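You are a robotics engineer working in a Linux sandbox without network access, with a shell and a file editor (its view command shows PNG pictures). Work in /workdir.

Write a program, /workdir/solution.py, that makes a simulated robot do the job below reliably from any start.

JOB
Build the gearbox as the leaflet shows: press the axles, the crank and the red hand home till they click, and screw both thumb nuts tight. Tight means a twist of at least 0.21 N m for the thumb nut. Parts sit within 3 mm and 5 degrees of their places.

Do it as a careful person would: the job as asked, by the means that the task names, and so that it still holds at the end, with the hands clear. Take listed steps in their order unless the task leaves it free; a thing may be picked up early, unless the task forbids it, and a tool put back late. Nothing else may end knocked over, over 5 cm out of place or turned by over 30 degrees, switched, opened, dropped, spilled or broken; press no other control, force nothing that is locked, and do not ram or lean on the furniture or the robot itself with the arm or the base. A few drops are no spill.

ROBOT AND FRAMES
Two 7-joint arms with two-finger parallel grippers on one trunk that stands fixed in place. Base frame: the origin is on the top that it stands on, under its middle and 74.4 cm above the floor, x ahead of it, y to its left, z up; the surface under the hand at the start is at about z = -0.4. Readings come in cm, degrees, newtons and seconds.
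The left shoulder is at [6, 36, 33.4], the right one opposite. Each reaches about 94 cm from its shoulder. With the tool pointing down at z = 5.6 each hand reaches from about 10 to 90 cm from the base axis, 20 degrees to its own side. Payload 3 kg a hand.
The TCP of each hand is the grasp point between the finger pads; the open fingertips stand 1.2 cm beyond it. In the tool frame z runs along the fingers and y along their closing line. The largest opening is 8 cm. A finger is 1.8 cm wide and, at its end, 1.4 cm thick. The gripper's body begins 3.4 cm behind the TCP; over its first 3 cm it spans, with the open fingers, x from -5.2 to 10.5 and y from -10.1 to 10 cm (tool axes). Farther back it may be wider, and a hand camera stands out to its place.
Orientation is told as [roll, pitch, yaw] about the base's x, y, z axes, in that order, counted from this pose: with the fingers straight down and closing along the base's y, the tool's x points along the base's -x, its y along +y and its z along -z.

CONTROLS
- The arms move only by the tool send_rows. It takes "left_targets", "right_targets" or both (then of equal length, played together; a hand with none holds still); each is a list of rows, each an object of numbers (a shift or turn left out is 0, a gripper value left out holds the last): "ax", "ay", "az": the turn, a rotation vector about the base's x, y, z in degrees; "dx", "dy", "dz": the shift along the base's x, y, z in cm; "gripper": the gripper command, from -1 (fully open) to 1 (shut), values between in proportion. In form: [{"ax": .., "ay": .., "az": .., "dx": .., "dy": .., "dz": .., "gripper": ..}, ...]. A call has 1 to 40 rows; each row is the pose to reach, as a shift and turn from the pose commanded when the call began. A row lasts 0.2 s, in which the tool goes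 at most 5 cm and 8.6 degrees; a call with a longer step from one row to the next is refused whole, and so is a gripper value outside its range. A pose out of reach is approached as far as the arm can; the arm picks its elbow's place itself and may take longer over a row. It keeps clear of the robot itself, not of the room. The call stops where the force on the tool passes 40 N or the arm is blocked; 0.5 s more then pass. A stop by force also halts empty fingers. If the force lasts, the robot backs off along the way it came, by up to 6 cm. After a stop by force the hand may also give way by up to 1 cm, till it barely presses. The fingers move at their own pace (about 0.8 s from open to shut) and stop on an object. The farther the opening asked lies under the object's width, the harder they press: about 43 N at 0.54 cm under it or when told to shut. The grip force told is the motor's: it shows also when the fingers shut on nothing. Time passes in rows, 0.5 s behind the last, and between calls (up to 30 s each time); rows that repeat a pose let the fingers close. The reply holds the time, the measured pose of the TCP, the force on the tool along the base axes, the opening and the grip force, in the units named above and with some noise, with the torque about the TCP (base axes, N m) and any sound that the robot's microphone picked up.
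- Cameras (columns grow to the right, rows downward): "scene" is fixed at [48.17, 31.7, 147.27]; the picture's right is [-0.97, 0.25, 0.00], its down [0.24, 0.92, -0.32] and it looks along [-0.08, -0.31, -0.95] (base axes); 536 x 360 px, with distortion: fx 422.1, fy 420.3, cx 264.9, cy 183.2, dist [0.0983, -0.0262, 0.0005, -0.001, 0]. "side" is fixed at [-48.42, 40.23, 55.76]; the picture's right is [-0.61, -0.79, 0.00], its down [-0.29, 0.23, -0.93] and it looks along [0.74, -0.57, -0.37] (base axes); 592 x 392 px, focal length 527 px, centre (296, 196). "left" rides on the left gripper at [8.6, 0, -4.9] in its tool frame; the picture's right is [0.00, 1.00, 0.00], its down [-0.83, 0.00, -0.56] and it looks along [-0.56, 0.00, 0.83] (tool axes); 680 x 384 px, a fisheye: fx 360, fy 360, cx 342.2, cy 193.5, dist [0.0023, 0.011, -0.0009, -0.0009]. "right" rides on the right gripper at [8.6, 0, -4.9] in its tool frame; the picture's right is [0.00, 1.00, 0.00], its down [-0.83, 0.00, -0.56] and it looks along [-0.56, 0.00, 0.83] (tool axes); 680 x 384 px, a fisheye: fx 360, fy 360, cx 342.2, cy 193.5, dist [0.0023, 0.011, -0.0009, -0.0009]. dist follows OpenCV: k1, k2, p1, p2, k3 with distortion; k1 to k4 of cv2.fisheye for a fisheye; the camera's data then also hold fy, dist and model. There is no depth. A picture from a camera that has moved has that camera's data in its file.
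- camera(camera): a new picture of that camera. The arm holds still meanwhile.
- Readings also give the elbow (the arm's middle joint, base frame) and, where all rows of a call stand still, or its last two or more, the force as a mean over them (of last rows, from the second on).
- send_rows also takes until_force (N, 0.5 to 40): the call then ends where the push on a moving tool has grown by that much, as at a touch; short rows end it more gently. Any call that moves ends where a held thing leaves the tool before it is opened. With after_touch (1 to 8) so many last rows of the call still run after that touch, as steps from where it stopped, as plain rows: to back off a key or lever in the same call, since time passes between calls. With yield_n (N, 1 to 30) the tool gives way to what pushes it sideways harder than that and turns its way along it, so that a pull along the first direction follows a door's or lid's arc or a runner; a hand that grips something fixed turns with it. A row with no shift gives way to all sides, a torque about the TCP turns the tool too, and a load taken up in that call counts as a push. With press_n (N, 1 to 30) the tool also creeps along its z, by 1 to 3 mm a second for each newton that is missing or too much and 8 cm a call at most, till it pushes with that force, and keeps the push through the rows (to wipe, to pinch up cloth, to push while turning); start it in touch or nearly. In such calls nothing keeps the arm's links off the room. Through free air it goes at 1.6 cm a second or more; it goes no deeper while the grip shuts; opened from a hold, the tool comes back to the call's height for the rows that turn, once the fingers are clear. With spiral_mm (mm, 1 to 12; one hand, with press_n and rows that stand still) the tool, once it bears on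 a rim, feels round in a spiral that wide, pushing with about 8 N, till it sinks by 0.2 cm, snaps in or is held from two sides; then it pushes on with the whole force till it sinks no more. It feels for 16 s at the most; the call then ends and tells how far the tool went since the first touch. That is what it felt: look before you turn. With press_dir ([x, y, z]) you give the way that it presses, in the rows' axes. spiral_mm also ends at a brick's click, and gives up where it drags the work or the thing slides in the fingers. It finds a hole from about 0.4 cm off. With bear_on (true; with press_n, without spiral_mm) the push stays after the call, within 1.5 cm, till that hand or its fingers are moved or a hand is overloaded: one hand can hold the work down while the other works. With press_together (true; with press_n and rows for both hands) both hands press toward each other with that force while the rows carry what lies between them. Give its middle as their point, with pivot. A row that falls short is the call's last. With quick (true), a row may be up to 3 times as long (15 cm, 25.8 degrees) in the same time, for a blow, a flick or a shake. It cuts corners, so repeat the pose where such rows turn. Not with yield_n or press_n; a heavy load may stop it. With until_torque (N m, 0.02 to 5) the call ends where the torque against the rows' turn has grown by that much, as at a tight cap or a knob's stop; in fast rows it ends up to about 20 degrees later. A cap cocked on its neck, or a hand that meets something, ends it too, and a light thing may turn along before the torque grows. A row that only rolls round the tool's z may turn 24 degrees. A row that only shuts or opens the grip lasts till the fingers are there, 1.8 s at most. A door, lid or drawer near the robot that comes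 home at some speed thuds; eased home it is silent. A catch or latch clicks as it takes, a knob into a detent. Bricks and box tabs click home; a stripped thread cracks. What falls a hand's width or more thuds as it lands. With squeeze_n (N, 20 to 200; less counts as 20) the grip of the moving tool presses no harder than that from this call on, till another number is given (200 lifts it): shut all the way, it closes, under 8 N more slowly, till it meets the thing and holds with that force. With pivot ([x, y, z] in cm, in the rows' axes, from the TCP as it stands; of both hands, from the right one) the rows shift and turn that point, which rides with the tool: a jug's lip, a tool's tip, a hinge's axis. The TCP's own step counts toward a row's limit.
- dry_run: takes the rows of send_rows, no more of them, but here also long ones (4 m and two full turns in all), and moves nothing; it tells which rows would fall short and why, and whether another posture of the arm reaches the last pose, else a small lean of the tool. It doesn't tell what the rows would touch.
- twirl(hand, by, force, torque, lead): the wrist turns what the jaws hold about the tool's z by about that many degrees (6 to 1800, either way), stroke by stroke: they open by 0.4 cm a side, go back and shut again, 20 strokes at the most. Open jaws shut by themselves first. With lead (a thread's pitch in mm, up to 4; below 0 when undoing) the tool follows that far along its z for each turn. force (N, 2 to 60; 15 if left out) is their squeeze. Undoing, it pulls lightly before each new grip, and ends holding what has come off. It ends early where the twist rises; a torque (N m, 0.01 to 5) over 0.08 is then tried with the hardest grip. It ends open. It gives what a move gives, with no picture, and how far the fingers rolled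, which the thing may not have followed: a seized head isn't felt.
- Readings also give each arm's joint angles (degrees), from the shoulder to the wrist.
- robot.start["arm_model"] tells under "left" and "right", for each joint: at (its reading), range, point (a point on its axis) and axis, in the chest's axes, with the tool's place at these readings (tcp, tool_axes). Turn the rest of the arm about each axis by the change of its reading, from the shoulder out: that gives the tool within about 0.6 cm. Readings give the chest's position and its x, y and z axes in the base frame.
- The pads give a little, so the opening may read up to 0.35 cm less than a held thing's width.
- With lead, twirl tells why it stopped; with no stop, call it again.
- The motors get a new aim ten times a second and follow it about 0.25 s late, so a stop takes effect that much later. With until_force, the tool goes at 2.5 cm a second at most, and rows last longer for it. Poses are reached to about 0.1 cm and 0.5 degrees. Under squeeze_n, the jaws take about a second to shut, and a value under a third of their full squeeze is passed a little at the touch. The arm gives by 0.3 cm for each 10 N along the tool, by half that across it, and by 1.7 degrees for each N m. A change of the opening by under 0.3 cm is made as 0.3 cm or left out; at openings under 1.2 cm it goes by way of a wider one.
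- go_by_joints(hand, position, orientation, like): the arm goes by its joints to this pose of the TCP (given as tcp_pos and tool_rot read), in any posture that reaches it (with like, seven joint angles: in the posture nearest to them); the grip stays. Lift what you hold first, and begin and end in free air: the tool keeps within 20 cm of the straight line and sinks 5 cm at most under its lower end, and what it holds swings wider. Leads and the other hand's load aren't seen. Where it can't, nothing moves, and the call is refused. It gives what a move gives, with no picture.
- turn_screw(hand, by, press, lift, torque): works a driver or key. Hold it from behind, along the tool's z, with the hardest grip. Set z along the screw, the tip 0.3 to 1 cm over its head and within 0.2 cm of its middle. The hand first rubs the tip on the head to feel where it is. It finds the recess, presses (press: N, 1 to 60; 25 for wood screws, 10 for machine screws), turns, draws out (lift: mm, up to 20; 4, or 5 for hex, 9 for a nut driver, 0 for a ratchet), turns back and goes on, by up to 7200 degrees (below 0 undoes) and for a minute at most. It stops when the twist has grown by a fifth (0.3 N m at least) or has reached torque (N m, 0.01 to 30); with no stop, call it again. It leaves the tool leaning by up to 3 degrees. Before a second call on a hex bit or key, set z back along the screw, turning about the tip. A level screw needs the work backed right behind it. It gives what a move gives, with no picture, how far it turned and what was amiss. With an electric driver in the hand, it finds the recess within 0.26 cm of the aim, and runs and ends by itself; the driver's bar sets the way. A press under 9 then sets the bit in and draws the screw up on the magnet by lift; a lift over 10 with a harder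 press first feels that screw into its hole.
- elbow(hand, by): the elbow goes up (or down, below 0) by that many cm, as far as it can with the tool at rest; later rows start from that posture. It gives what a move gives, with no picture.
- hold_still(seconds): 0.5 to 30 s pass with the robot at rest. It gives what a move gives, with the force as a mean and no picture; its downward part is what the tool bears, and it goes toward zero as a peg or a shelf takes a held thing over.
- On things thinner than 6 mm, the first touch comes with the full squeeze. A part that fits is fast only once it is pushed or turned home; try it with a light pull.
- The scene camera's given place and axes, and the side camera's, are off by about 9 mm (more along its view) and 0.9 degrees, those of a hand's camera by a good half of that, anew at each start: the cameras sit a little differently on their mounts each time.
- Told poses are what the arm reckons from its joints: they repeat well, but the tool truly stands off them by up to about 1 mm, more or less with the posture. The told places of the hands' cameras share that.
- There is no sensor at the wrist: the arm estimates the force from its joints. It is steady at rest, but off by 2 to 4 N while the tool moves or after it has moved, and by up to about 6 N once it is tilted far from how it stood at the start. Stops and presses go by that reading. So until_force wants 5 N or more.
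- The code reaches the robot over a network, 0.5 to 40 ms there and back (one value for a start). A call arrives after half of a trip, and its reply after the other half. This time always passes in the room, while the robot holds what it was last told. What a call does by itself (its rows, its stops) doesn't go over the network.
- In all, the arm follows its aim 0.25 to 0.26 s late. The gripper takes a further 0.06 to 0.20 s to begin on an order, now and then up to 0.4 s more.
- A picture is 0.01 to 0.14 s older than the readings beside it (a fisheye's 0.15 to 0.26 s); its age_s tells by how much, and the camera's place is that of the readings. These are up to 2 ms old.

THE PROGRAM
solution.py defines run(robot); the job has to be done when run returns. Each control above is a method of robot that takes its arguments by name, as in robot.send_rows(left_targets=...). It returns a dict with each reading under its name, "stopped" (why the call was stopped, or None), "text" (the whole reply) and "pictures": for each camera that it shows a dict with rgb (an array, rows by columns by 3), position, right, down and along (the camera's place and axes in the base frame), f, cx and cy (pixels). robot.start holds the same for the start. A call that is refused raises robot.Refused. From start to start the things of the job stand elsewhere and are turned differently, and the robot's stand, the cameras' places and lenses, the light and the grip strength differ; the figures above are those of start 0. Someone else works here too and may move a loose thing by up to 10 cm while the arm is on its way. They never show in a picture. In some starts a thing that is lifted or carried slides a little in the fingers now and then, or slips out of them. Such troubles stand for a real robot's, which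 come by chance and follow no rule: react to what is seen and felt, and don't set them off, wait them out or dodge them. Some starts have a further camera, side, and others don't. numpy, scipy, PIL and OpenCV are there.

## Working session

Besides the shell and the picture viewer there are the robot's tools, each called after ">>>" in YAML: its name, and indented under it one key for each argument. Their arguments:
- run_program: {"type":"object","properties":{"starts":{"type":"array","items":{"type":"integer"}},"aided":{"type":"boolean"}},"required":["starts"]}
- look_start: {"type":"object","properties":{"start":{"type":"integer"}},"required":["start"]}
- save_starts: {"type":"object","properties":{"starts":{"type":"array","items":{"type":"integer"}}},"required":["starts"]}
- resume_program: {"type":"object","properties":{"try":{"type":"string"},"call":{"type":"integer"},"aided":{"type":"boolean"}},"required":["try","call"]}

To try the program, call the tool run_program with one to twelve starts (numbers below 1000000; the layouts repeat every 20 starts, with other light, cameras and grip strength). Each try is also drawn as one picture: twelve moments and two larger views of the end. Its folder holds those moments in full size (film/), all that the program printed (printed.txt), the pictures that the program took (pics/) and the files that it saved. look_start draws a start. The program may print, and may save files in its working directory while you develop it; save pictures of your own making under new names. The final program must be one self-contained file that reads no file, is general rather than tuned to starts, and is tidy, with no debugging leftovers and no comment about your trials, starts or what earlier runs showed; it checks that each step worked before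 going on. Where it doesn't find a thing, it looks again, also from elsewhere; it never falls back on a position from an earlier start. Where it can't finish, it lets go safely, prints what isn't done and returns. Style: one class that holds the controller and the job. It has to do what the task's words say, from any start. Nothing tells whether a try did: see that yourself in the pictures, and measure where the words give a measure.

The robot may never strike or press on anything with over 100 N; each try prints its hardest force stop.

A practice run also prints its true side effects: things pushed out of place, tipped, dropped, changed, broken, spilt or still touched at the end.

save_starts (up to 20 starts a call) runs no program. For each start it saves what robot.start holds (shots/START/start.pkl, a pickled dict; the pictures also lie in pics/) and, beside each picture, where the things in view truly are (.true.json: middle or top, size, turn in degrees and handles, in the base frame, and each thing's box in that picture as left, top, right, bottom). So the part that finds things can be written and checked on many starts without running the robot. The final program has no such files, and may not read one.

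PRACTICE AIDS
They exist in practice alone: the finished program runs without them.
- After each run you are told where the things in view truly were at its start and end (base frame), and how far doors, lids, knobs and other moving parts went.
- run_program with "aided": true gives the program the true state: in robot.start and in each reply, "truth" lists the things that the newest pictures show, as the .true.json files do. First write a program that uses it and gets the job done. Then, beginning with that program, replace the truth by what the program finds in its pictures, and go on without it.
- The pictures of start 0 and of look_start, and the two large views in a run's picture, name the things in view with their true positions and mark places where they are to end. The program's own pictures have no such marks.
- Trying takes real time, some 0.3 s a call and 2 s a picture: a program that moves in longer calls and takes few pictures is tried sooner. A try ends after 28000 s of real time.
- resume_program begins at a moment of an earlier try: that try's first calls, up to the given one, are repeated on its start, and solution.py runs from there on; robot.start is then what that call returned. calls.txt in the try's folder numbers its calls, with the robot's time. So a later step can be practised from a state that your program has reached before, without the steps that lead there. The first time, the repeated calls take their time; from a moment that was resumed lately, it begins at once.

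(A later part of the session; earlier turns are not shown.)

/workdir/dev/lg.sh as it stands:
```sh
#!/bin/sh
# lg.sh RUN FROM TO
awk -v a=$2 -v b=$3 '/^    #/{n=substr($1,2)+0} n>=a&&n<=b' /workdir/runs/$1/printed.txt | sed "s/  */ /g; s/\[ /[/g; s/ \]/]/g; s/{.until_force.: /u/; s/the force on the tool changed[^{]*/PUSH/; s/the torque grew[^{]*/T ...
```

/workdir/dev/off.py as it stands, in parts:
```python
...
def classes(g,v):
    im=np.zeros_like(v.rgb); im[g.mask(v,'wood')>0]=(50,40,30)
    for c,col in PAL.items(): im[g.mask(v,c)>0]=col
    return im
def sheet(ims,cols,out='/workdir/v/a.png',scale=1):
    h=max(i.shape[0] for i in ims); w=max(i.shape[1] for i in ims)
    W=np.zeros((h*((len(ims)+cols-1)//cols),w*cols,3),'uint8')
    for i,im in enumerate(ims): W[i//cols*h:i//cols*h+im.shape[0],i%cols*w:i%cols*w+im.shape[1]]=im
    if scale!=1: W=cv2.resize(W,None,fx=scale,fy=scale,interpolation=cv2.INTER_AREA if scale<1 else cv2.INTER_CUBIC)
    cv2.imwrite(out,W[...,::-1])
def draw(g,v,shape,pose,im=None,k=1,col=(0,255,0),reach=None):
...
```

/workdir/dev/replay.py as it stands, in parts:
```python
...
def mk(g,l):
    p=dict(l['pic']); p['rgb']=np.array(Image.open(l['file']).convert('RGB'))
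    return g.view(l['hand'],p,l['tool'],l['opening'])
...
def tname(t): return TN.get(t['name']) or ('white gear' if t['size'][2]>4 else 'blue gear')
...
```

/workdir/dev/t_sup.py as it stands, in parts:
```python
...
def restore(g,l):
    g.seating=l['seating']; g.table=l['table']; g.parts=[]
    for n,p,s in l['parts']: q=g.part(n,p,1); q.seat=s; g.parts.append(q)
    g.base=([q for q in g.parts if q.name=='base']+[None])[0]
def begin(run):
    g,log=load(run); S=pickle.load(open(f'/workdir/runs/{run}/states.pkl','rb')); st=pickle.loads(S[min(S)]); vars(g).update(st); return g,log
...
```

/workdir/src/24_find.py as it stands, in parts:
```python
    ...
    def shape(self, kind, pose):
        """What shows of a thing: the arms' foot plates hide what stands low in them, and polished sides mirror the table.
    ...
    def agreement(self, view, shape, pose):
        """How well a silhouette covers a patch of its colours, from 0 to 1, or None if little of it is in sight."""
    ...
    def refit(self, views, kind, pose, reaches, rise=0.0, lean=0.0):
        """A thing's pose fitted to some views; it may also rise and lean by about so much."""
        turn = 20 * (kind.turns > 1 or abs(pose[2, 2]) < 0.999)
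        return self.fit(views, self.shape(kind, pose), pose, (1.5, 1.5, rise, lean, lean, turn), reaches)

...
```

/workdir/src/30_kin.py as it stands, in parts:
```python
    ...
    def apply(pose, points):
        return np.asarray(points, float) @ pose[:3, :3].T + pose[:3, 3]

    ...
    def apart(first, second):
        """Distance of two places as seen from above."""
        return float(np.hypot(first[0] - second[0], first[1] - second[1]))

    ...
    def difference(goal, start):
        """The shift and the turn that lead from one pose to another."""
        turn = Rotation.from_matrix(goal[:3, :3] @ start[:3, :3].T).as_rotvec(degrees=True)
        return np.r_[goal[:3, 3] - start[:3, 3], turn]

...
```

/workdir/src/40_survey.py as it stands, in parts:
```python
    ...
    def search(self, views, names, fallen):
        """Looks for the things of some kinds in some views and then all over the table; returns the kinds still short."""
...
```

```bash
cd /workdir && sh dev/lg.sh 042_start36 380 470 | cut -c1-120; cat dev/t_slide.py
```

```text
 #380 l go_b [29.18 -4.18 13.55] [-0.1 0.2 -159.9] F [-1.3 0.3 -1.2] Tz 0.0 op 7.99 0.1 
 #382 look ([28.1, -2.9, 1.8], -35.0, 90, [1.3, 2.4])
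 #383 l go_b [28.06 -7.16 13.5] [0.2 -0.2 120.] F [0.5 0. -0.4] Tz -0.04 op 7.99 0.0 
 #385 look ([28.1, -2.9, 1.8], -35.0, 90, [1.3, 2.4])
 #386 l go_b [26.37 -2.52 13.56] [0.1 0. -79.8] F [-0.4 0.2 -1.] Tz 0.0 op 7.99 0.0 
 #388 look ([28.1, -2.9, 1.8], -35.0, 90, [1.3, 2.4])
 located axle [29.17 -1.69 12.33] -> [30.3 0.1 1.9] up 0.0 belief 0.74
 pick axle right [24.66 38.17 0.05] tilt -32 w 0.8 cost 1.24 [45. 60. 36. 68. 1. 60. -94.]
 #389 r [25.55 -52.39 69.32] [-0.1 10. -40.1] F [-0.4 -0.7 -0.4] Tz 0.11 op 2.57 0.0 
 #390 l go_b [51.84 27.1 41.87] [-1.7 4.8 -20.2] F [-1. -0.2 -0.6] Tz -0.18 op 7.99 0.1 
 #391 l go_b [25.51 52.43 69.32] [-0.4 9.8 40.1] F [0.9 0.7 -1.9] Tz -0.05 op 7.99 0.0 
 #392 r go_b [62.71 -15.77 46.46] [9.6 2. 67.6] F [-1.2 -0.9 -0.1] Tz 0.02 op 2.57 0.1 
 #393 r go_b [26.72 37.25 14.4] [-0.1 -31.8 159.7] F [0.9 -0.1 0.4] Tz 0.05 op 2.57 0.1 
 #395 look ([24.6, 38.1, 3.8], -171.0, 0, [0.0, 7.5])
 agree pick 0.62
 #396 r [24.74 38.05 11.01] [-0.1 -31.9 159.5] F [0.9 -0.9 0.1] Tz 0.09 op 2.57 0.1 
 #397 r u10} [24.72 38.07 6.5] [-0.1 -31.9 159.5] F [-0.3 -0.4 0.6] Tz 0.1 op 2.57 0.0 
 #398 r {squeeze_n: 200} [24.71 38.07 6.49] [-0.1 -31.9 159.5] F [-0.2 -0.4 0.9] Tz 0.13 op 0.79 32.8 
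 #399 r [24.76 38.03 10.99] [-0.1 -31.9 159.5] F [0.3 -0.3 -1.] Tz 0.05 op 0.77 32.7 
 #400 r [26.69 37.3 14.36] [0. -31.9 159.5] F [0.4 -0.1 -1.] Tz 0.05 op 0.77 33.5 
 picked: op 0.79 held [3.26 0. 5.55]
 #401 r go_b [44.78 31.16 21.97] [-19. 7.6 173.5] F [-1.3 0.9 0.5] Tz 0.2 op 0.77 32.8 
 #402 r go_b [37.55 16.02 13.48] [6. -4.5 -152.6] F [-0.2 -0.9 0.3] Tz 0.13 op 0.0 25.7 the held thing left the tool {he
Setback: the axle slipped.
 #403 r go_b [58.1 -28.88 45.77] [6.9 8.8 81.2] F [-0.1 -0.4 0.1] Tz 0.07 op 0.0 25.7 
 #404 r go_b [25.53 -52.41 69.41] [0.1 9.7 -40.2] F [-0.1 -0.4 -0.4] Tz 0.03 op 0.0 25.1 
 #405 l go_b [37.01 23.82 17.54] [0.2 0. 39.9] F [0.6 -1.9 -0.7] Tz 0.0 op 7.99 0.0 
 #407 look ([33.0, 11.7, 1.8], 109.0, 90, [1.4, 2.3])
 #408 l go_b [40.27 42.41 31.5] [-0.1 -0.1 -59.8] F [0.9 -0.5 -0.9] Tz -0.1 op 7.99 0.1 
 #409 l go_b [40.29 42.35 17.55] [-0.1 -0.1 -59.9] F [0.7 0.1 -1.1] Tz 0.15 op 7.99 0.0 
 #411 look ([33.0, 11.7, 1.8], 109.0, 90, [1.4, 2.3])
 #412 l go_b [55.89 39.65 17.55] [-0.1 -0.1 -139.9] F [0.8 0.7 0.4] Tz -0.05 op 7.99 0.1 
 #414 look ([33.0, 11.7, 1.8], 109.0, 90, [1.4, 2.3])
 #415 l go_b [33.64 16.92 13.6] [0. 0.1 -139.8] F [1. 0.1 -1.9] Tz -0.05 op 7.99 0.0 
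 #417 look ([33.0, 11.7, 1.8], 109.0, 90, [1.4, 2.3])
 #418 l go_b [33.34 16.94 13.52] [0.1 0. -59.9] F [-0.3 1.1 -1.7] Tz -0.01 op 7.99 0.0 
 #420 look ([33.0, 11.7, 1.8], 109.0, 90, [1.4, 2.3])
 #421 l go_b [33.15 16.64 13.5] [-0.1 -0.1 20.] F [-0.1 0.6 -0.8] Tz 0.03 op 7.99 0.0 
 #423 look ([33.0, 11.7, 1.8], 109.0, 90, [1.4, 2.3])
 #424 l go_b [30.4 11.45 13.51] [0.2 -0.1 -0.1] F [-0.1 0.7 -0.4] Tz -0.05 op 7.99 0.1 
 #426 look ([33.0, 11.7, 1.8], 109.0, 90, [1.4, 2.3])
 #427 l go_b [32.51 14.07 13.52] [-0.1 -0.1 -79.9] F [0.2 1. -0.5] Tz -0.05 op 7.99 0.1 
 #429 look ([33.0, 11.7, 1.8], 109.0, 90, [1.4, 2.3])
 #430 l go_b [35.38 12.39 13.54] [-0.2 0.2 -159.8] F [0.6 0.5 -1.6] Tz 0.08 op 7.99 0.0 
 #432 look ([33.0, 11.7, 1.8], 109.0, 90, [1.4, 2.3])
 located axle [48.89 32.51 17.2] -> [29.47 10.31 1.88] up 0.0 belief 0.9
 pick axle right [29.47 10.31 1.88] tilt -20 w 0.8 cost 1.48 [41. 33. 15. 107. 4. 57. -147.]
 #433 r [25.58 -52.39 69.35] [0. 9.8 -40.] F [-0.3 0.2 -0.2] Tz 0.06 op 2.59 0.1 
 #434 l go_b [50.31 36.8 40.9] [-4.2 2.6 -59.7] F [1.3 1.9 -1.3] Tz -0.16 op 7.99 0.1 
 #435 l go_b [25.56 52.43 69.34] [0. 10.2 40.] F [1.5 -0.4 -1.4] Tz -0.07 op 7.99 0.0 
 #436 r go_b [55.29 -27.54 47.02] [13.6 1.7 82.1] F [-0.6 0.2 0.4] Tz 0.06 op 2.59 0.0 
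 #437 r go_b [36.58 12.94 16.78] [0.1 -20.2 -160.3] F [1. -1.1 -0.2] Tz 0.07 op 2.59 0.0 
 #438 r go_b [36.64 12.89 9.78] [0.1 -20.3 -160.5] F [0.3 -0.5 -0.2] Tz 0.28 op 2.59 0.2 
 #440 look ([33.0, 11.7, 1.8], 109.0, 90, [1.4, 2.3])
 agree pick 0.86
 #441 r [34.82 12.32 5.94] [0.1 -20.2 -160.5] F [0.5 -0.1 0.7] Tz 0.3 op 2.59 0.1 
 #442 r u10} [34.84 12.34 2.97] [0.1 -20.2 -160.5] F [0.5 -0.5 0.4] Tz 0.17 op 2.59 0.0 
 #443 r {squeeze_n: 200} [34.85 12.34 3.] [0.1 -20.2 -160.5] F [0.5 -0.4 0.5] Tz 0.18 op 0.63 33.4 
 #444 r [34.84 12.3 5.99] [0.1 -20.2 -160.5] F [-0.2 -0.1 -1.4] Tz 0.11 op 0.63 33.0 
 #445 r [36.14 12.76 9.76] [0.1 -20.2 -160.5] F [0.7 -0.9 -0.3] Tz 0.04 op 0.63 33.4 
 picked: op 0.63 held [-5.5 0. 3.22]
 #446 r go_b [15.56 -0.07 21.17] [43.7 71.1 70.] F [1.1 0.7 -2.4] Tz 0.13 op 0.63 32.8 
 #447 r go_b [30.24 -1.83 10.86] [-0.6 69.9 -5.2] F [0. -1.1 -0.6] Tz 0.09 op 0.63 33.3 
 #449 look ([29.1, -1.8, 8.8], -10.0, 180, [5.1, 12.6])
 #449 support 0.9
 #450 r [30.32 -1.83 10.84] [-0.6 69.9 -5.2] F [-0.1 -1. -0.9] Tz 0.19 op 0.63 33.1 
 #451 r u7} [30.35 -1.79 9.05] [-0.6 69.9 -5.2] F [0.1 -0.7 -0.9] Tz 0.08 op 0.63 33.0 
 #452 r u7} [30.28 -1.82 7.99] [-0.6 69.9 -5.2] F [-1. -0.2 0.6] Tz 0.14 op 0.63 33.1 PUSH
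 #453 r [30.3 -1.79 8.17] [-0.6 69.9 -5.2] F [-1.1 0. -0.7] Tz 0.06 op 0.63 33.0 
 #454 r u7} [30.3 -1.81 7.98] [-0.7 69.9 -5.3] F [-1. -0.1 0.3] Tz 0.12 op 0.63 32.7 PUSH
 #455 r [30.24 -1.81 9.23] [-0.7 69.9 -5.2] F [-1.3 0.3 -2.1] Tz 0.08 op 0.63 32.7 
 #456 r [30.52 -1.84 9.2] [-0.6 69.9 -5.1] F [-0.9 0.1 -1.7] Tz 0.1 op 0.63 32.9 
 #457 r u7} [30.49 -1.87 7.93] [-0.6 69.9 -5.2] F [-0.2 0.2 -1.1] Tz 0.16 op 0.63 33.2 PUSH
 #458 r [30.49 -1.84 8.21] [-0.6 69.9 -5.2] F [-0.2 0.2 -1.8] Tz 0.03 op 0.63 33.0 
 #459 r u7} [30.53 -1.85 7.23] [-0.6 69.9 -5.2] F [0.3 0.5 -0.9] Tz 0.22 op 0.67 32.8 
 #460 r u7} [30.56 -1.84 7.19] [-0.6 69.9 -5.2] F [0.3 0.1 0.1] Tz 0.18 op 0.67 33.1 PUSH
 #461 r [30.54 -1.86 7.44] [-0.6 69.9 -5.2] F [0.1 0.4 -2.] Tz 0.13 op 0.67 32.8 
 #462 r u7} [30.53 -1.86 7.18] [-0.6 69.9 -5.2] F [0. 0.1 -0.5] Tz 0.02 op 0.67 32.6 PUSH
 #463 r u12} [30.57 -1.85 7.17] [-0.8 70.2 -5.3] F [0.1 0. -0.5] Tz 0.17 op 0.67 33.1 PUSH
 #464 r u24} [30.63 -1.79 6.44] [-0.6 70.1 -5.] F [-0.3 -3.7 18.4] Tz 0.05 op 0.67 33.4 
 #465 r [30.65 -1.79 6.44] [-0.5 70.1 -4.9] F [0.7 -0.5 -0.6] Tz -0.01 op 1.76 0.1 {heard: thud}
 #466 r [30.5 -1.85 10.23] [-0.6 70. -5.] F [-0.4 0.2 -1.8] Tz 0.05 op 1.76 0.0 
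 #467 r [30.5 -1.84 10.22] [0. 69.6 -4.5] F [-0.2 0.1 -2.] Tz 0.15 op 0.0 25.2 
 #468 r go_b [30.44 -1.79 17.3] [0. 69.6 -4.5] F [0.1 -0.4 -1.7] Tz -0.07 op 0.0 25.4 
 #469 r go_b [29.23 -1.77 13.45] [0.1 0.1 -34.3] F [0.7 -1.4 -0.2] Tz 0.29 op 0.0 25.9 
from t_sup import *
for run in sys.argv[1:]:
  g,log=begin(run)
  for l in log:
    if l.get('held') is not None and l['truth']:
        P=l['tool']@l['held']; k=g.kinds[l['cur']]; c=g.apply(P,(0,0,k.height/2))
        T=[t for t in l['truth'] if tname(t)==l['cur'] and g.apart(t['centre'],c)<1.5]
        if T:
            d=np.array(T[0]['centre'])-c
            if np.abs(d).max()>.17 or T[0].get('tilt',0)>1.5: print(run[4:],l['n'],l['cur'],d.round(2),T[0].get('tilt'))
```

```bash
cd /workdir/dev && OMP_NUM_THREADS=1 timeout 550 python3 t_slide.py $(ls ../runs | grep -E "^0(3[0-9]|4[0-9])_" | while read r; do [ -f ../runs/$r/log.pkl ] && echo $r; done) 2>&1 | awk '{print}' | python3 -c "
import sys,re
for l in sys.stdin:
    m=re.search(r'\[(.*)\] (\S+)',l)
    if not m: print(l.strip()[:150]); continue
    d=[float(x) for x in m[1].split()]
    t=float(m[2]) if m[2]!='None' else 0
    t=min(t,180-t)
    if abs(d[2])>0.3 or t>2.5 or max(abs(d[0]),abs(d[1]))>0.35: print(l.strip())
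" | tail -80
```

```text
Traceback (most recent call last):
File "/workdir/dev/t_slide.py", line 3, in <module>
g,log=begin(run)
~~~~~^^^^^
File "/workdir/dev/t_sup.py", line 7, in begin
g,log=load(run); S=pickle.load(open(f'/workdir/runs/{run}/states.pkl','rb')); st=pickle.loads(S[min(S)]); vars(g).update(st); return g,log
~~~^^^
ValueError: min() iterable argument is empty
```

```bash
cd /workdir/dev && cat t_sup.py | head -12; cat off.py; cat > t_slide.py <<'E'
from t_sup import *
import os
n=0
for run in sys.argv[1:]:
  try: g,log=begin(run)
  except Exception as e: continue
  for l in log:
    if l.get('held') is not None and l['truth']:
        P=l['tool']@l['held']; k=g.kinds[l['cur']]; c=g.apply(P,(0,0,k.height/2)); n+=1
        T=[t for t in l['truth'] if tname(t)==l['cur'] and g.apart(t['centre'],c)<2.5]
        if T and l['cur'] not in('crank','red hand'):
            d=np.array(T[0]['centre'])-c; t=T[0].get('tilt',0); t=min(t,180-t)
            if abs(d[2])>.3 or np.abs(d[:2]).max()>.35 or t>2.5: print(run[4:],l['n'],l['cur'],d.round(2),t,'tool',(d@l['tool'][:3,:3]).round(2),'op',l['opening'])
print(n)
E
OMP_NUM_THREADS=1 timeout 550 python3 t_slide.py $(ls ../runs | grep -E "^0(3[0-9]|4[0-9])_" | while read r; do [ -f ../runs/$r/log.pkl ] && echo $r; done) 2>&1 | tail -70
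```

```text
from replay import *
def restore(g,l):
    g.seating=l['seating']; g.table=l['table']; g.parts=[]
    for n,p,s in l['parts']: q=g.part(n,p,1); q.seat=s; g.parts.append(q)
    g.base=([q for q in g.parts if q.name=='base']+[None])[0]
def begin(run):
    g,log=load(run); S=pickle.load(open(f'/workdir/runs/{run}/states.pkl','rb')); st=pickle.loads(S[min(S)]); vars(g).update(st); return g,log
if __name__=='__main__':
  g,log=begin(sys.argv[1])
  for l in log:
    if l['by'].startswith('sight_base') and l['n']<int(sys.argv[2]):
        restore(g,l); v=mk(g,l); B=g.base.pose; sh=g.shape(g.base.kind,B); t=time.time()
import pickle,numpy as np,sys,cv2,glob,time
sys.path.insert(0,'/workdir/dev')
np.set_printoptions(suppress=True,linewidth=200,precision=3)
exec(''.join(open(f).read() for f in sorted(glob.glob('/workdir/src/*.py'))))
STARTS=[s for s in range(20) if s!=9]
class Rb:
    class Refused(Exception): pass
def blank(st=None):
    g=GearboxBuilder.__new__(GearboxBuilder); g.seating={h:np.eye(4) for h in g.HANDS}
    return g
def data(s): return pickle.load(open(f'/workdir/data/views{s}.pkl','rb'))
PAL=dict(grey=(200,200,200),blue=(0,0,255),green=(0,200,0),brown=(140,60,140),orange=(255,130,0),red=(255,0,0),brass=(255,255,0),black=(0,130,130),steel=(255,120,255))
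def classes(g,v):
    im=np.zeros_like(v.rgb); im[g.mask(v,'wood')>0]=(50,40,30)
    for c,col in PAL.items(): im[g.mask(v,c)>0]=col
    return im
def sheet(ims,cols,out='/workdir/v/a.png',scale=1):
    h=max(i.shape[0] for i in ims); w=max(i.shape[1] for i in ims)
    W=np.zeros((h*((len(ims)+cols-1)//cols),w*cols,3),'uint8')
    for i,im in enumerate(ims): W[i//cols*h:i//cols*h+im.shape[0],i%cols*w:i%cols*w+im.shape[1]]=im
    if scale!=1: W=cv2.resize(W,None,fx=scale,fy=scale,interpolation=cv2.INTER_AREA if scale<1 else cv2.INTER_CUBIC)
    cv2.imwrite(out,W[...,::-1])
def draw(g,v,shape,pose,im=None,k=1,col=(0,255,0),reach=None):
    im=cv2.resize(v.rgb,None,fx=k,fy=k,interpolation=cv2.INTER_CUBIC) if im is None else im
    cam=np.linalg.inv(pose)@g.camera(v)
    def dots(P,c):
        for p in ((P+.5)*k-.5).round().astype(int):
            if 0<=p[0]<im.shape[1] and 0<=p[1]<im.shape[0]: im[p[1],p[0]]=c
    for c,sol in shape.items(): dots(g.outline(v,sol,cam)[1],col)
    if reach:
        e=g.edges(v,shape,cam,reach); dots(e[e[:,8]>.5][:,5:7],(255,0,255))
    return im
def crop(g,v,shape,pose,size=240,reach=None,pad=8,text='',frame=None,gain=True):
    P=g.project(v,g.apply(pose,np.vstack([np.vstack(s) for s in (frame or shape).values()])))
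    c=(P.min(0)+P.max(0))/2; half=np.ptp(P,axis=0).max()/2+pad; k=size/2/half
    im=cv2.warpAffine(v.rgb,np.array([[k,0,size/2-k*c[0]],[0,k,size/2-k*c[1]]]),(size,size),flags=cv2.INTER_CUBIC)
    if gain: im=np.clip(im*(110/max(im.mean(),20)),0,255).astype('uint8')
    cam=np.linalg.inv(pose)@g.camera(v)
    def dots(P,col):
        for p in ((P-c)*k+size/2).round().astype(int):
            if 0<=p[0]<size and 0<=p[1]<size: im[p[1],p[0]]=col
    for cc,sol in shape.items(): dots(g.outline(v,sol,cam)[1],(0,255,255))
    if reach:
        e=g.edges(v,shape,cam,reach); dots(e[e[:,8]>.5][:,5:7],(255,0,255))
    im=im[::-1,::-1].copy(); cv2.putText(im,text,(2,11),0,.38,(255,255,255)); return im
from scipy.spatial import cKDTree
def measure(g,groups,fn,q,free,spread,reaches=(3,3,2,2),verbose=True):
    """groups: list of [views,pose]; poses float by spread; q[free] shared."""
    q=np.array(q,float); sp=np.array(spread,float); idx=np.flatnonzero(sp>0)
    for reach in reaches:
        A=np.eye(len(free))*1.; b=np.zeros(len(free)); allr=[]
        for G in groups:
            Jq=[];Jp=[];R=[]
            for v in G[0]:
                cam=np.linalg.inv(G[1])@g.camera(v)
                for c in fn(q):
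                    e=g.edges(v,{c:fn(q)[c]},cam,reach); e=e[e[:,8]>.5]
                    if not len(e): continue
                    def d(qq):
                        _,P,N=g.outline(v,fn(qq)[c],cam); k=cKDTree(P).query(e[:,5:7])[1]; return ((P[k]-e[:,5:7])*N[k]).sum(1)
                    r=-e[:,7]; R.append(r); cols=[]
                    for j in free:
                        dq=np.zeros(len(q)); dq[j]=.04
                        same=all(np.array_equal(x,y) for x,y in zip(fn(q+dq)[c],fn(q)[c]))
                        cols.append(r*0 if same else (d(q+dq)-d(q-dq))/.08)
                    Jq.append(np.array(cols).T); cols=[]
                    for j in idx:
                        by=np.zeros(6); by[j]=1e-3
                        cols.append((((g.project(v,e[:,:3],np.linalg.inv(g.nudged(G[1],by))@g.camera(v))-e[:,5:7])*e[:,3:5]).sum(1)-r)/1e-3)
                    Jp.append(np.array(cols).T)
            if not R: G[2:]=[None]; continue
            Jq=np.vstack(Jq);Jp=np.vstack(Jp);R=np.concatenate(R); w=1/(1+(R/(reach/3))**2); allr.append(R)
            Hpp=np.linalg.inv(Jp.T*w@Jp+np.diag(10/sp[idx]**2)); Hqp=Jq.T*w@Jp
            A+=Jq.T*w@Jq-Hqp@Hpp@Hqp.T; b+=Jq.T@(w*R)-Hqp@Hpp@(Jp.T@(w*R)); G[2:]=[(Hpp,Hqp,Jp.T@(w*R))]
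        dq=-np.linalg.solve(A,b); q[free]+=dq
        for G in groups:
            if G[2] is None: continue
            Hpp,Hqp,gp=G[2]; by=np.zeros(6); by[idx]=-Hpp@(gp+Hqp.T@dq); G[1]=g.nudged(G[1],by)
        if verbose: print(q.round(3),np.median(abs(np.concatenate(allr))).round(3))
    return q
def crop2(g,v,shape,pose,size=120,text='',pad=8,reach=None):
    u=SimpleNamespace(**{**vars(v),'rgb':classes(g,v)}); return np.vstack([crop(g,v,{},pose,size,None,pad,text,shape),crop(g,u,shape,pose,size,None,pad,gain=False)])
start4 308 green gear [-0.42  0.01 -0.  ] 0 tool [0.27 0.02 0.32] op 1.7
start18 492 axle [-0.37 -0.02  0.23] 2 tool [ 0.3  -0.08  0.31] op 0.66
start21 155 axle [ 0.08  0.04 -1.56] 1 tool [ 0.45 -0.05  1.49] op 0.67
start24 437 white gear [ 0.18  0.04 -0.06] 3 tool [-0.17 -0.06  0.06] op 1.95
start41 200 axle [-0.35  0.04 -0.04] 0 tool [-0.24 -0.02  0.26] op 0.67
start41 455 axle [-0.67  0.16 -3.7 ] 10 tool [-1.88  0.11  3.26] op 0.72
start41 610 axle [-0.05 -0.01  0.74] 0 tool [ 0.65 -0.02 -0.35] op 0.6
start41 753 axle [ 0.37  0.1  -0.17] 13 tool [ 0.4  -0.05 -0.12] op 0.62
start18 287 short collar [-0.   -0.05 -0.11] 23 tool [ 0.01 -0.05  0.11] op 1.85
start18 346 short collar [-0.11 -0.06 -0.23] 40 tool [ 0.12 -0.03  0.23] op 1.71
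start18 403 short collar [-0.04 -0.05 -0.2 ] 44 tool [ 0.06 -0.02  0.2 ] op 1.68
start18 459 short collar [-0.09 -0.08 -0.3 ] 44 tool [0.12 0.01 0.3 ] op 1.68
start18 513 short collar [ 0.05 -0.05 -0.29] 46 tool [ 0.   -0.07  0.29] op 1.68
start18 570 short collar [ 0.02 -0.06 -0.28] 48 tool [ 0.02 -0.06  0.28] op 1.68
start18 672 short collar [0.21 0.06 0.34] 90 tool [ 0.22  0.01 -0.34] op 1.85
start18 821 short collar [-0.07 -0.32  0.45] 90 tool [ 0.33 -0.   -0.45] op 1.82
start21 210 axle [-0.08 -0.04  0.66] 0 tool [ 0.64 -0.04 -0.16] op 0.66
start21 258 short collar [ 0.03  0.   -0.33] 1 tool [0.13 0.02 0.3 ] op 1.63
start21 850 ring [ 0.04 -0.02 -0.48] 6 tool [-0.03  0.03  0.48] op 4.82
start41 313 axle [-0.03  0.08  0.53] 2 tool [ 0.53  0.06 -0.05] op 0.67
start41 619 green gear [-0.26 -0.07 -0.45] 2 tool [-0.1   0.02  0.52] op 1.71
start41 688 sleeve [ 0.48 -0.34 -0.07] 1 tool [-0.54 -0.02 -0.26] op 2.09
start6 201 axle [0.04 0.02 0.46] 0 tool [ 0.44  0.02 -0.12] op 0.68
start15 485 white gear [-0.12  0.58 -0.36] 12 tool [-0.59 -0.06  0.36] op 1.91
start16 235 axle [ 0.04 -0.02  0.72] 0 tool [ 0.66  0.01 -0.28] op 0.65
start16 546 white gear [ 0.19 -0.39  0.04] 5 tool [-0.43  0.01 -0.04] op 1.96
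start16 577 white gear [ 0.14 -0.09 -0.03] 7 tool [-0.16  0.04  0.03] op 1.95
start21 275 axle [-0.07  0.04  0.5 ] 2 tool [ 0.51  0.02 -0.  ] op 0.66
start21 375 short collar [-0.01 -0.06 -0.28] 3 tool [0.15 0.06 0.24] op 1.63
start21 500 white gear [-0.06 -0.07 -0.71] 0 tool [-0.1   0.01  0.71] op 1.89
start36 187 axle [-0.07 -0.17 -1.55] 3 tool [0.66 0.04 1.41] op 0.67
start36 449 axle [-0.01 -0.04  0.48] 0 tool [ 0.46 -0.04 -0.16] op 0.63
436
```

```bash
cd /workdir && grep -n -A3 "pick white" runs/042_start18/printed.txt | head -12 | cut -c1-140; grep -B3 -m2 "white gear is not" runs/042_start18/printed.txt | cut -c1-140; grep -A12 -m1 "white gear is not" runs/042_start18/printed.txt | grep look; cat dev/seq.py; cat dev/t_plan3.py; cat dev/t_loc.py
```

```text
474:  pick white gear right [ 60.15 -26.65  -0.08] tilt 0 w 2.1 cost 0.12 [ 10.  21.   0. 127.  -0.  31.  -3.]
475-    #439 r send  [ 25.58 -52.42  69.36] [  0.1   9.9 -40. ] F [-1.7 -2.2  1.3] Tz -0.06 op 3.92 0.0  
476-    #440 l go_b  [51.28 27.75 42.91] [ -0.6   5.1 -23.5] F [ 1.1  0.  -0.8] Tz 0.14 op 0.0 26.0  
477-    #441 l go_b  [25.52 52.34 69.3 ] [ 0.  10.  39.8] F [1.1 1.1 0.9] Tz -0.09 op 0.0 25.6  
--
572:  pick white gear right [ 51.76 -31.34   3.54] tilt 0 w 7.1 cost 0.03 [  7.  12.  -0. 145.  -0.  23. -88.]
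573-    #567 r go_b  [ 51.61 -30.27   9.91] [ 0.1  0.1 95.3] F [-3.   0.  -0.9] Tz -0.02 op 7.94 0.1  
574-    #569 look ([51.7, -29.7, 2.1], -9.0, 132, [-3.1, 7.2])
575-  agree pick 0.0
--
631:  pick white gear right [ 51.75 -31.31   3.55] tilt 0 w 7.1 cost 0.03 [  7.  12.  -0. 145.   0.  23. -88.]
632-    #646 r go_b  [ 51.66 -30.16   9.94] [ 0.1  0.  95.2] F [-1.7 -2.5 -1.2] Tz 0.06 op 7.94 0.0  
    #567 r go_b  [ 51.61 -30.27   9.91] [ 0.1  0.1 95.3] F [-3.   0.  -0.9] Tz -0.02 op 7.94 0.1  
    #569 look ([51.7, -29.7, 2.1], -9.0, 132, [-3.1, 7.2])
  agree pick 0.0
Setback: the white gear is not where it was.
--
    #646 r go_b  [ 51.66 -30.16   9.94] [ 0.1  0.  95.2] F [-1.7 -2.5 -1.2] Tz 0.06 op 7.94 0.0  
    #648 look ([51.7, -29.7, 2.1], -9.0, 132, [-3.1, 7.2])
  agree pick 0.0
Setback: the white gear is not where it was.
    #572 look ([51.7, -29.7, 2.1], -9.0, 132, [-3.1, 7.2])
    #575 look ([51.7, -29.7, 2.1], -9.0, 132, [-3.1, 7.2])
    #578 look ([51.7, -29.7, 2.1], -9.0, 132, [-3.1, 7.2])
    #584 look ([51.7, -29.7, 2.1], -9.0, 132, [-3.1, 7.2])
from replay import *
run=sys.argv[1]; ns=[int(x) for x in sys.argv[2].split(',')]
g,log=load(run); ims=[]
x0,x1=(170,510) if len(sys.argv)<4 else (0,680)
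for l in log:
    if l['n'] in ns or (len(ns)==2 and ns[0]<=l['n']<=ns[1]):
        im=np.array(Image.open(l['file']).convert('RGB'))[::-1,::-1][:,x0:x1].copy()
        im=np.clip(im*(110/max(im.mean(),20)),0,255).astype('uint8')
        cv2.putText(im,f"{l['n']} {l['cur']}",(2,378),0,.45,(255,255,255)); ims.append(im)
sheet(ims,4 if x0 else 2)
from replay import *
from multiprocessing import Pool
import io,contextlib,traceback
class Sim(GearboxBuilder):
    def pick(s,p): s.p=p; s.load=SimpleNamespace(hand=p.hand,part=p.part,held=p.held)
    def put_down(s,st):
        d=next(st); p=s.p; print('  relay',s.phase,p.part.name,p.hand,p.part.pose[:2,3].round(),f'tilt {p.tilt} w {p.width:.1f} c {p.cost:.1f} ->',d.pose[:2,3].round(),f'up {d.pose[2,2]:.1f} c {d.cost:.1f} {time.time()-s.t:.0f}s'); p.part.pose=d.pose; s.load=None; s.t=time.time()
    def push(s,part):
        t=time.time(); o=list(s.pushes(part)); d=next(merge(*(s.stations(h,o,s.blocks(part)) for h in s.HANDS),key=lambda q:q.cost),None)
        print('  push',part.name,part.pose[:2,3].round(),len(o),d and (d.hand,d.shift.round(),round(d.cost,1),d.opening,d.joints.round()),f'{time.time()-t:.0f}s')
        if d: part.pose=s.shifted(part.pose,d.shift); raise KeyError
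    def thread(s,step):
        p=s.p; d=next(s.deliveries(p.hand,step,p.held,s.blocks()))
        if max(p.cost,d.cost)>2.5 or time.time()-s.t>10 or abs(p.tilt)>35: print('  ',step.name,p.hand,p.part.pose[:2,3].round(),f'tilt {p.tilt} c {p.cost:.1f} d {d.cost:.1f} {time.time()-s.t:.0f}s')
        p.part.pose=s.base.pose@s.seat(step,d.turn); s.load=None
    def go_to(s,st):
        d=next(iter(st),None)
        if d is None or d.cost>1.6 or (abs(d.way[-1][2,2])<.99 and s.what=='screw'): print('    ',s.what,'NONE' if d is None else f'{d.hand} tilt {np.degrees(np.arccos(min(1,-d.way[-1][2,2]))):.0f} c {d.cost:.1f}')
        raise KeyError
    def settle(s,part,step):
        if 'collar' not in part.name:
            s.what='feel '+part.name
            with contextlib.suppress(KeyError): s.feel(step.x,step.home+part.kind.top,part.kind.straddle)
        if step.how=='screw':
            s.what='screw'
            with contextlib.suppress(KeyError): s.screw(step,.8)
        part.seat=s.seat(step)
def sim(g):
    for g.phase,act in (('early',g.make_room),('',g.attempt)):
        for step in g.steps:
            g.t=time.time()
            try:
                for k in range(6):
                    with contextlib.suppress(KeyError):
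                        if act(step): break
                else: raise g.Setback('loop')
            except g.Setback as e:
                q=g.loose(step.name); print('  NOWAY',step.name,e.args[0][:4],[p.pose[:2,3].round() for p in q],f'{time.time()-g.t:.0f}s'); q[0].seat=g.seat(step)
def shifted_layout(a):
    n,*d=a.split(','); g=layout([r for r in SURV if r[9:]==n][0]); g.__class__=Sim
    if d:
        dx,dy=int(d[0]),int(d[1])
        for p in g.parts: p.pose=g.shifted(p.pose,(dx,dy,0))
        W=g.wood.copy(); W[120:150,60:200]=1
        g.wood=np.roll(W,(dx,dy),(0,1)); g.margin=np.roll(g.margin,(dx,dy),(0,1)); g.widen_room(g.free+(dx,dy))
        for y in (-36,36): g.wood[:147,130+y-10:130+y+11]=0
    grid=np.array(list(product(range(-20,90),range(-100,101),[g.table]))); g.wood[g.cells(grid[g.block_gaps(grid,g.blocks())<3])]=1
    return g
def one(a):
    b=io.StringIO(); t=time.time()
    with contextlib.redirect_stdout(b):
        g=shifted_layout(a); print(a,'base',g.base.pose[:2,3].round(),round(g.heading(g.base.pose[:3,0])))
        try: sim(g)
        except Exception: print(traceback.format_exc())
    return b.getvalue().replace('\n',f' time {time.time()-t:.0f}\n',1)
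if __name__=='__main__':
    for o in Pool(2).imap(one,sys.argv[1:] or [r[9:] for r in SURV]+['21,-1,30','22,1,-10','35,0,10']): print(o,end='',flush=True)
from t_sup import *
from multiprocessing import Pool
def groups(run):
    g,log=begin(run); cur=[]
    for l in log+[None]:
        if l and l['cur'] and l['by'].split('<')[0] in('inspect','look_from'): cur.append(l)
        elif cur: yield g,cur; cur=[]
def one(a):
    run,*names=a.split(','); out=[]; ims=[]
    for g,L in groups(run):
        name=L[0]['cur']
        if names and name not in names and str(L[0]['n']) not in names: continue
        restore(g,L[-1]); V=[mk(g,l) for l in L]; t=time.time()
        g.parts=[p for p in g.parts if p.name!=name or p.seat is not None or g.holders_of(p.pose)]
        T=[c for n,c,_ in truth(L) if n==name]; C=[]
        for c in sorted(g.candidates(V,name,True),key=lambda p:-p.belief):
            if c.belief>.45 and not g.claimed(g.middle(c),c.kind,C): C.append(c)
        out.append(f"\n {L[0]['n']}({len(V)}v {time.time()-t:.0f}s) {name}:")
        for c in C[:4]:
            m=g.middle(c); ok=any(np.linalg.norm(m-x)<1.3 for x in T); out.append(f'{c.belief:.2f}{"T"*ok}@{m[0]:.0f},{m[1]:.0f},{m[2]-g.table:.1f}')
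            ims.append(crop(g,g.nearest_views(V,m,1)[0],c.kind.shape,c.pose,128,None,10,f"{L[0]['n']} {c.belief:.2f}{'T'*ok}"))
    return run+' '.join(out),ims
if __name__=='__main__':
    R=Pool(2).map(one,sys.argv[1:],1)
    for r in R: print(r[0])
    sheet([i for r in R for i in r[1]][:50],10,'/workdir/v/b.png')
```

```bash
cd /workdir/dev && cat > t_x.py <<'E'
from t_sup import *
g,log=begin('042_start18'); ims=[]
for l in log:
    if l['n'] in (569,572,575,578):
        restore(g,l); v=mk(g,l); p=[q for q in g.parts if q.name=='white gear'][0]; k=p.kind
        pose=g.refit([v],k,p.pose,(24,14,8,5,4))
        print(l['n'],g.agreement(v,g.shape(k,p.pose),p.pose),g.agreement(v,g.shape(k,pose),pose),g.difference(pose,p.pose))
        ims+= [draw(g,v,k.shape,p.pose)[::-1,::-1],classes(g,v)[::-1,::-1]]
sheet(ims,2,scale=.7)
E
python3 t_x.py; cat ../src/20_see.py
```

```text
569 0.0 0.0 [0. 0. 0. 0. 0. 0.]
572 0.0 0.0 [0. 0. 0. 0. 0. 0.]
575 0.33471407202853526 0.36072213864136093 [ 0.117  0.107  0.     0.    -0.     4.524]
578 0.2723432636727434 0.27193370165745856 [-0.08  -0.083  0.     0.     0.    -0.929]

    # ================================================================== pictures
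    def view(self, hand, picture, tool, opening):
        """A picture with its camera's told pose, and its colours measured against the table's wood."""
        rgb = picture["rgb"]
        told = np.eye(4)
        told[:3] = np.transpose([picture[key] for key in ("right", "down", "along", "position")])
        lens = np.array([[picture["f"], 0, picture["cx"]], [0, picture["fy"], picture["cy"]], [0, 0, 1]])
        view = SimpleNamespace(hand=hand, tool=tool, told=told, lens=lens, dist=np.array(picture["dist"], float),
                               rgb=rgb, masks={},
                               border=np.pad(np.zeros(np.subtract(rgb.shape[:2], 8), np.uint8), 4, constant_values=1))
        view.hidden = view.border.copy()
        for side in (1, -1):
            finger = self.apply(tool, (self.FINGER + (0, opening / 2, 0)) * (1, side, 1))
            cv2.fillConvexPoly(view.hidden, cv2.convexHull(self.project(view, finger).astype(np.int32)), 1)
        logs = np.log(cv2.GaussianBlur(rgb.astype(np.float32), (0, 0), 0.8) + 4)
        tint = np.dstack([logs[..., :2] - logs[..., 1:], logs.mean(2)])
        view.tint = (tint - self.wood_tint(view, tint)).astype(np.float32)
        return view

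    def wood_tint(self, view, tint):
        """How the table looks in a picture: at first its commonest warm colour just ahead of the robot."""
        pixels = np.argwhere(view.hidden[::4, ::4] == 0) * 4
        samples, known = tint[tuple(pixels.T)], self.tints[view.hand]
        if known:
            wood, radii = np.median(known, 0), (0.08, 0.06)
        else:
            wood, radii = np.array([0.21, 0.39, 4.4]), (0.2, 0.14, 0.1, 0.06)
            distance = np.linalg.norm(self.cast(view, pixels[:, ::-1], self.table) - (30, 0, 0), axis=1)
            samples = samples[distance < np.quantile(distance, 0.2)]
        for radius in radii:
            near = np.linalg.norm(samples[:, :2] - wood[:2], axis=1) < radius
            if near.sum() > 100:
                wood = np.median(samples[near], 0)
        known.append(wood)
        return wood

    def mask(self, view, colour):
        """The pixels of a colour.

        Two are told from the grey base by their pattern: steel is a narrow band, and white is nowhere wide and smooth.
        """
        if colour not in view.masks:
            rows = np.array(self.COLOURS[colour], np.float32)
            mask = (rows[:, :3] @ view.tint.reshape(-1, 3).T + rows[:, 3:] > 0).all(0).reshape(view.tint.shape[:2])
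            if colour == "steel":
                layers = cv2.medianBlur(np.dstack([mask, view.tint[..., 2], mask]), 5)
                narrow = cv2.morphologyEx(layers, cv2.MORPH_TOPHAT, np.ones((35, 35))).max(2) > 0.16
                mask &= cv2.morphologyEx(narrow.astype(np.uint8), cv2.MORPH_CLOSE, np.ones((5, 5))) > 0
            if colour == "white":
                light = cv2.GaussianBlur(view.tint[..., 2], (0, 0), 1.3)
                smooth = (mask & (cv2.morphologyEx(light, cv2.MORPH_GRADIENT, np.ones((3, 3))) < 0.06)).astype(np.uint8)
                wide = cv2.distanceTransform(cv2.medianBlur(smooth, 5), cv2.DIST_L2, 3) > 14
                mask &= cv2.distanceTransform((~wide).astype(np.uint8), cv2.DIST_L2, 3) > 18
                mask &= cv2.dilate(cv2.erode(mask.astype(np.uint8), np.ones((11, 11))), np.ones((25, 25))) > 0
            view.masks[colour] = mask.astype(np.uint8)
        return view.masks[colour]

    def camera(self, view):
        """Where the camera truly was: its told pose, corrected by how it sits on its mount."""
        return view.told @ self.seating[view.hand]

    def project(self, view, points, camera=None):
        camera = self.camera(view) if camera is None else camera
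        local = (np.reshape(points, (-1, 3)) - camera[:3, 3]) @ camera[:3, :3]
        off_axis = np.hypot(local[:, 0], local[:, 1]) + 1e-9
        angle = np.minimum(np.arctan2(off_axis, local[:, 2]), 1.6)
        bent = angle * np.polyval(np.r_[view.dist[::-1], 1], angle ** 2)
        return local[:, :2] * (bent / off_axis)[:, None] * view.lens.diagonal()[:2] + view.lens[:2, 2]

    def rays(self, view, pixels):
        flat = cv2.fisheye.undistortPoints(np.reshape(pixels, (-1, 1, 2)).astype(float), view.lens, view.dist)
        rays = np.c_[flat[:, 0], np.ones(len(flat))] @ self.camera(view)[:3, :3].T
        return rays / np.linalg.norm(rays, axis=1)[:, None]

    def cast(self, view, pixels, height):
        """Where the pixels' rays meet a level plane."""
        eye, rays = self.camera(view)[:3, 3], self.rays(view, pixels)
        return eye + rays * (height - eye[2]) / np.minimum(rays[:, 2:], -1e-3)

    @staticmethod
    def sample(image, pixels):
        """Values of an image at a grid of pixels."""
        return cv2.remap(image, pixels.astype(np.float32), None, cv2.INTER_LINEAR, borderMode=cv2.BORDER_REPLICATE)
```

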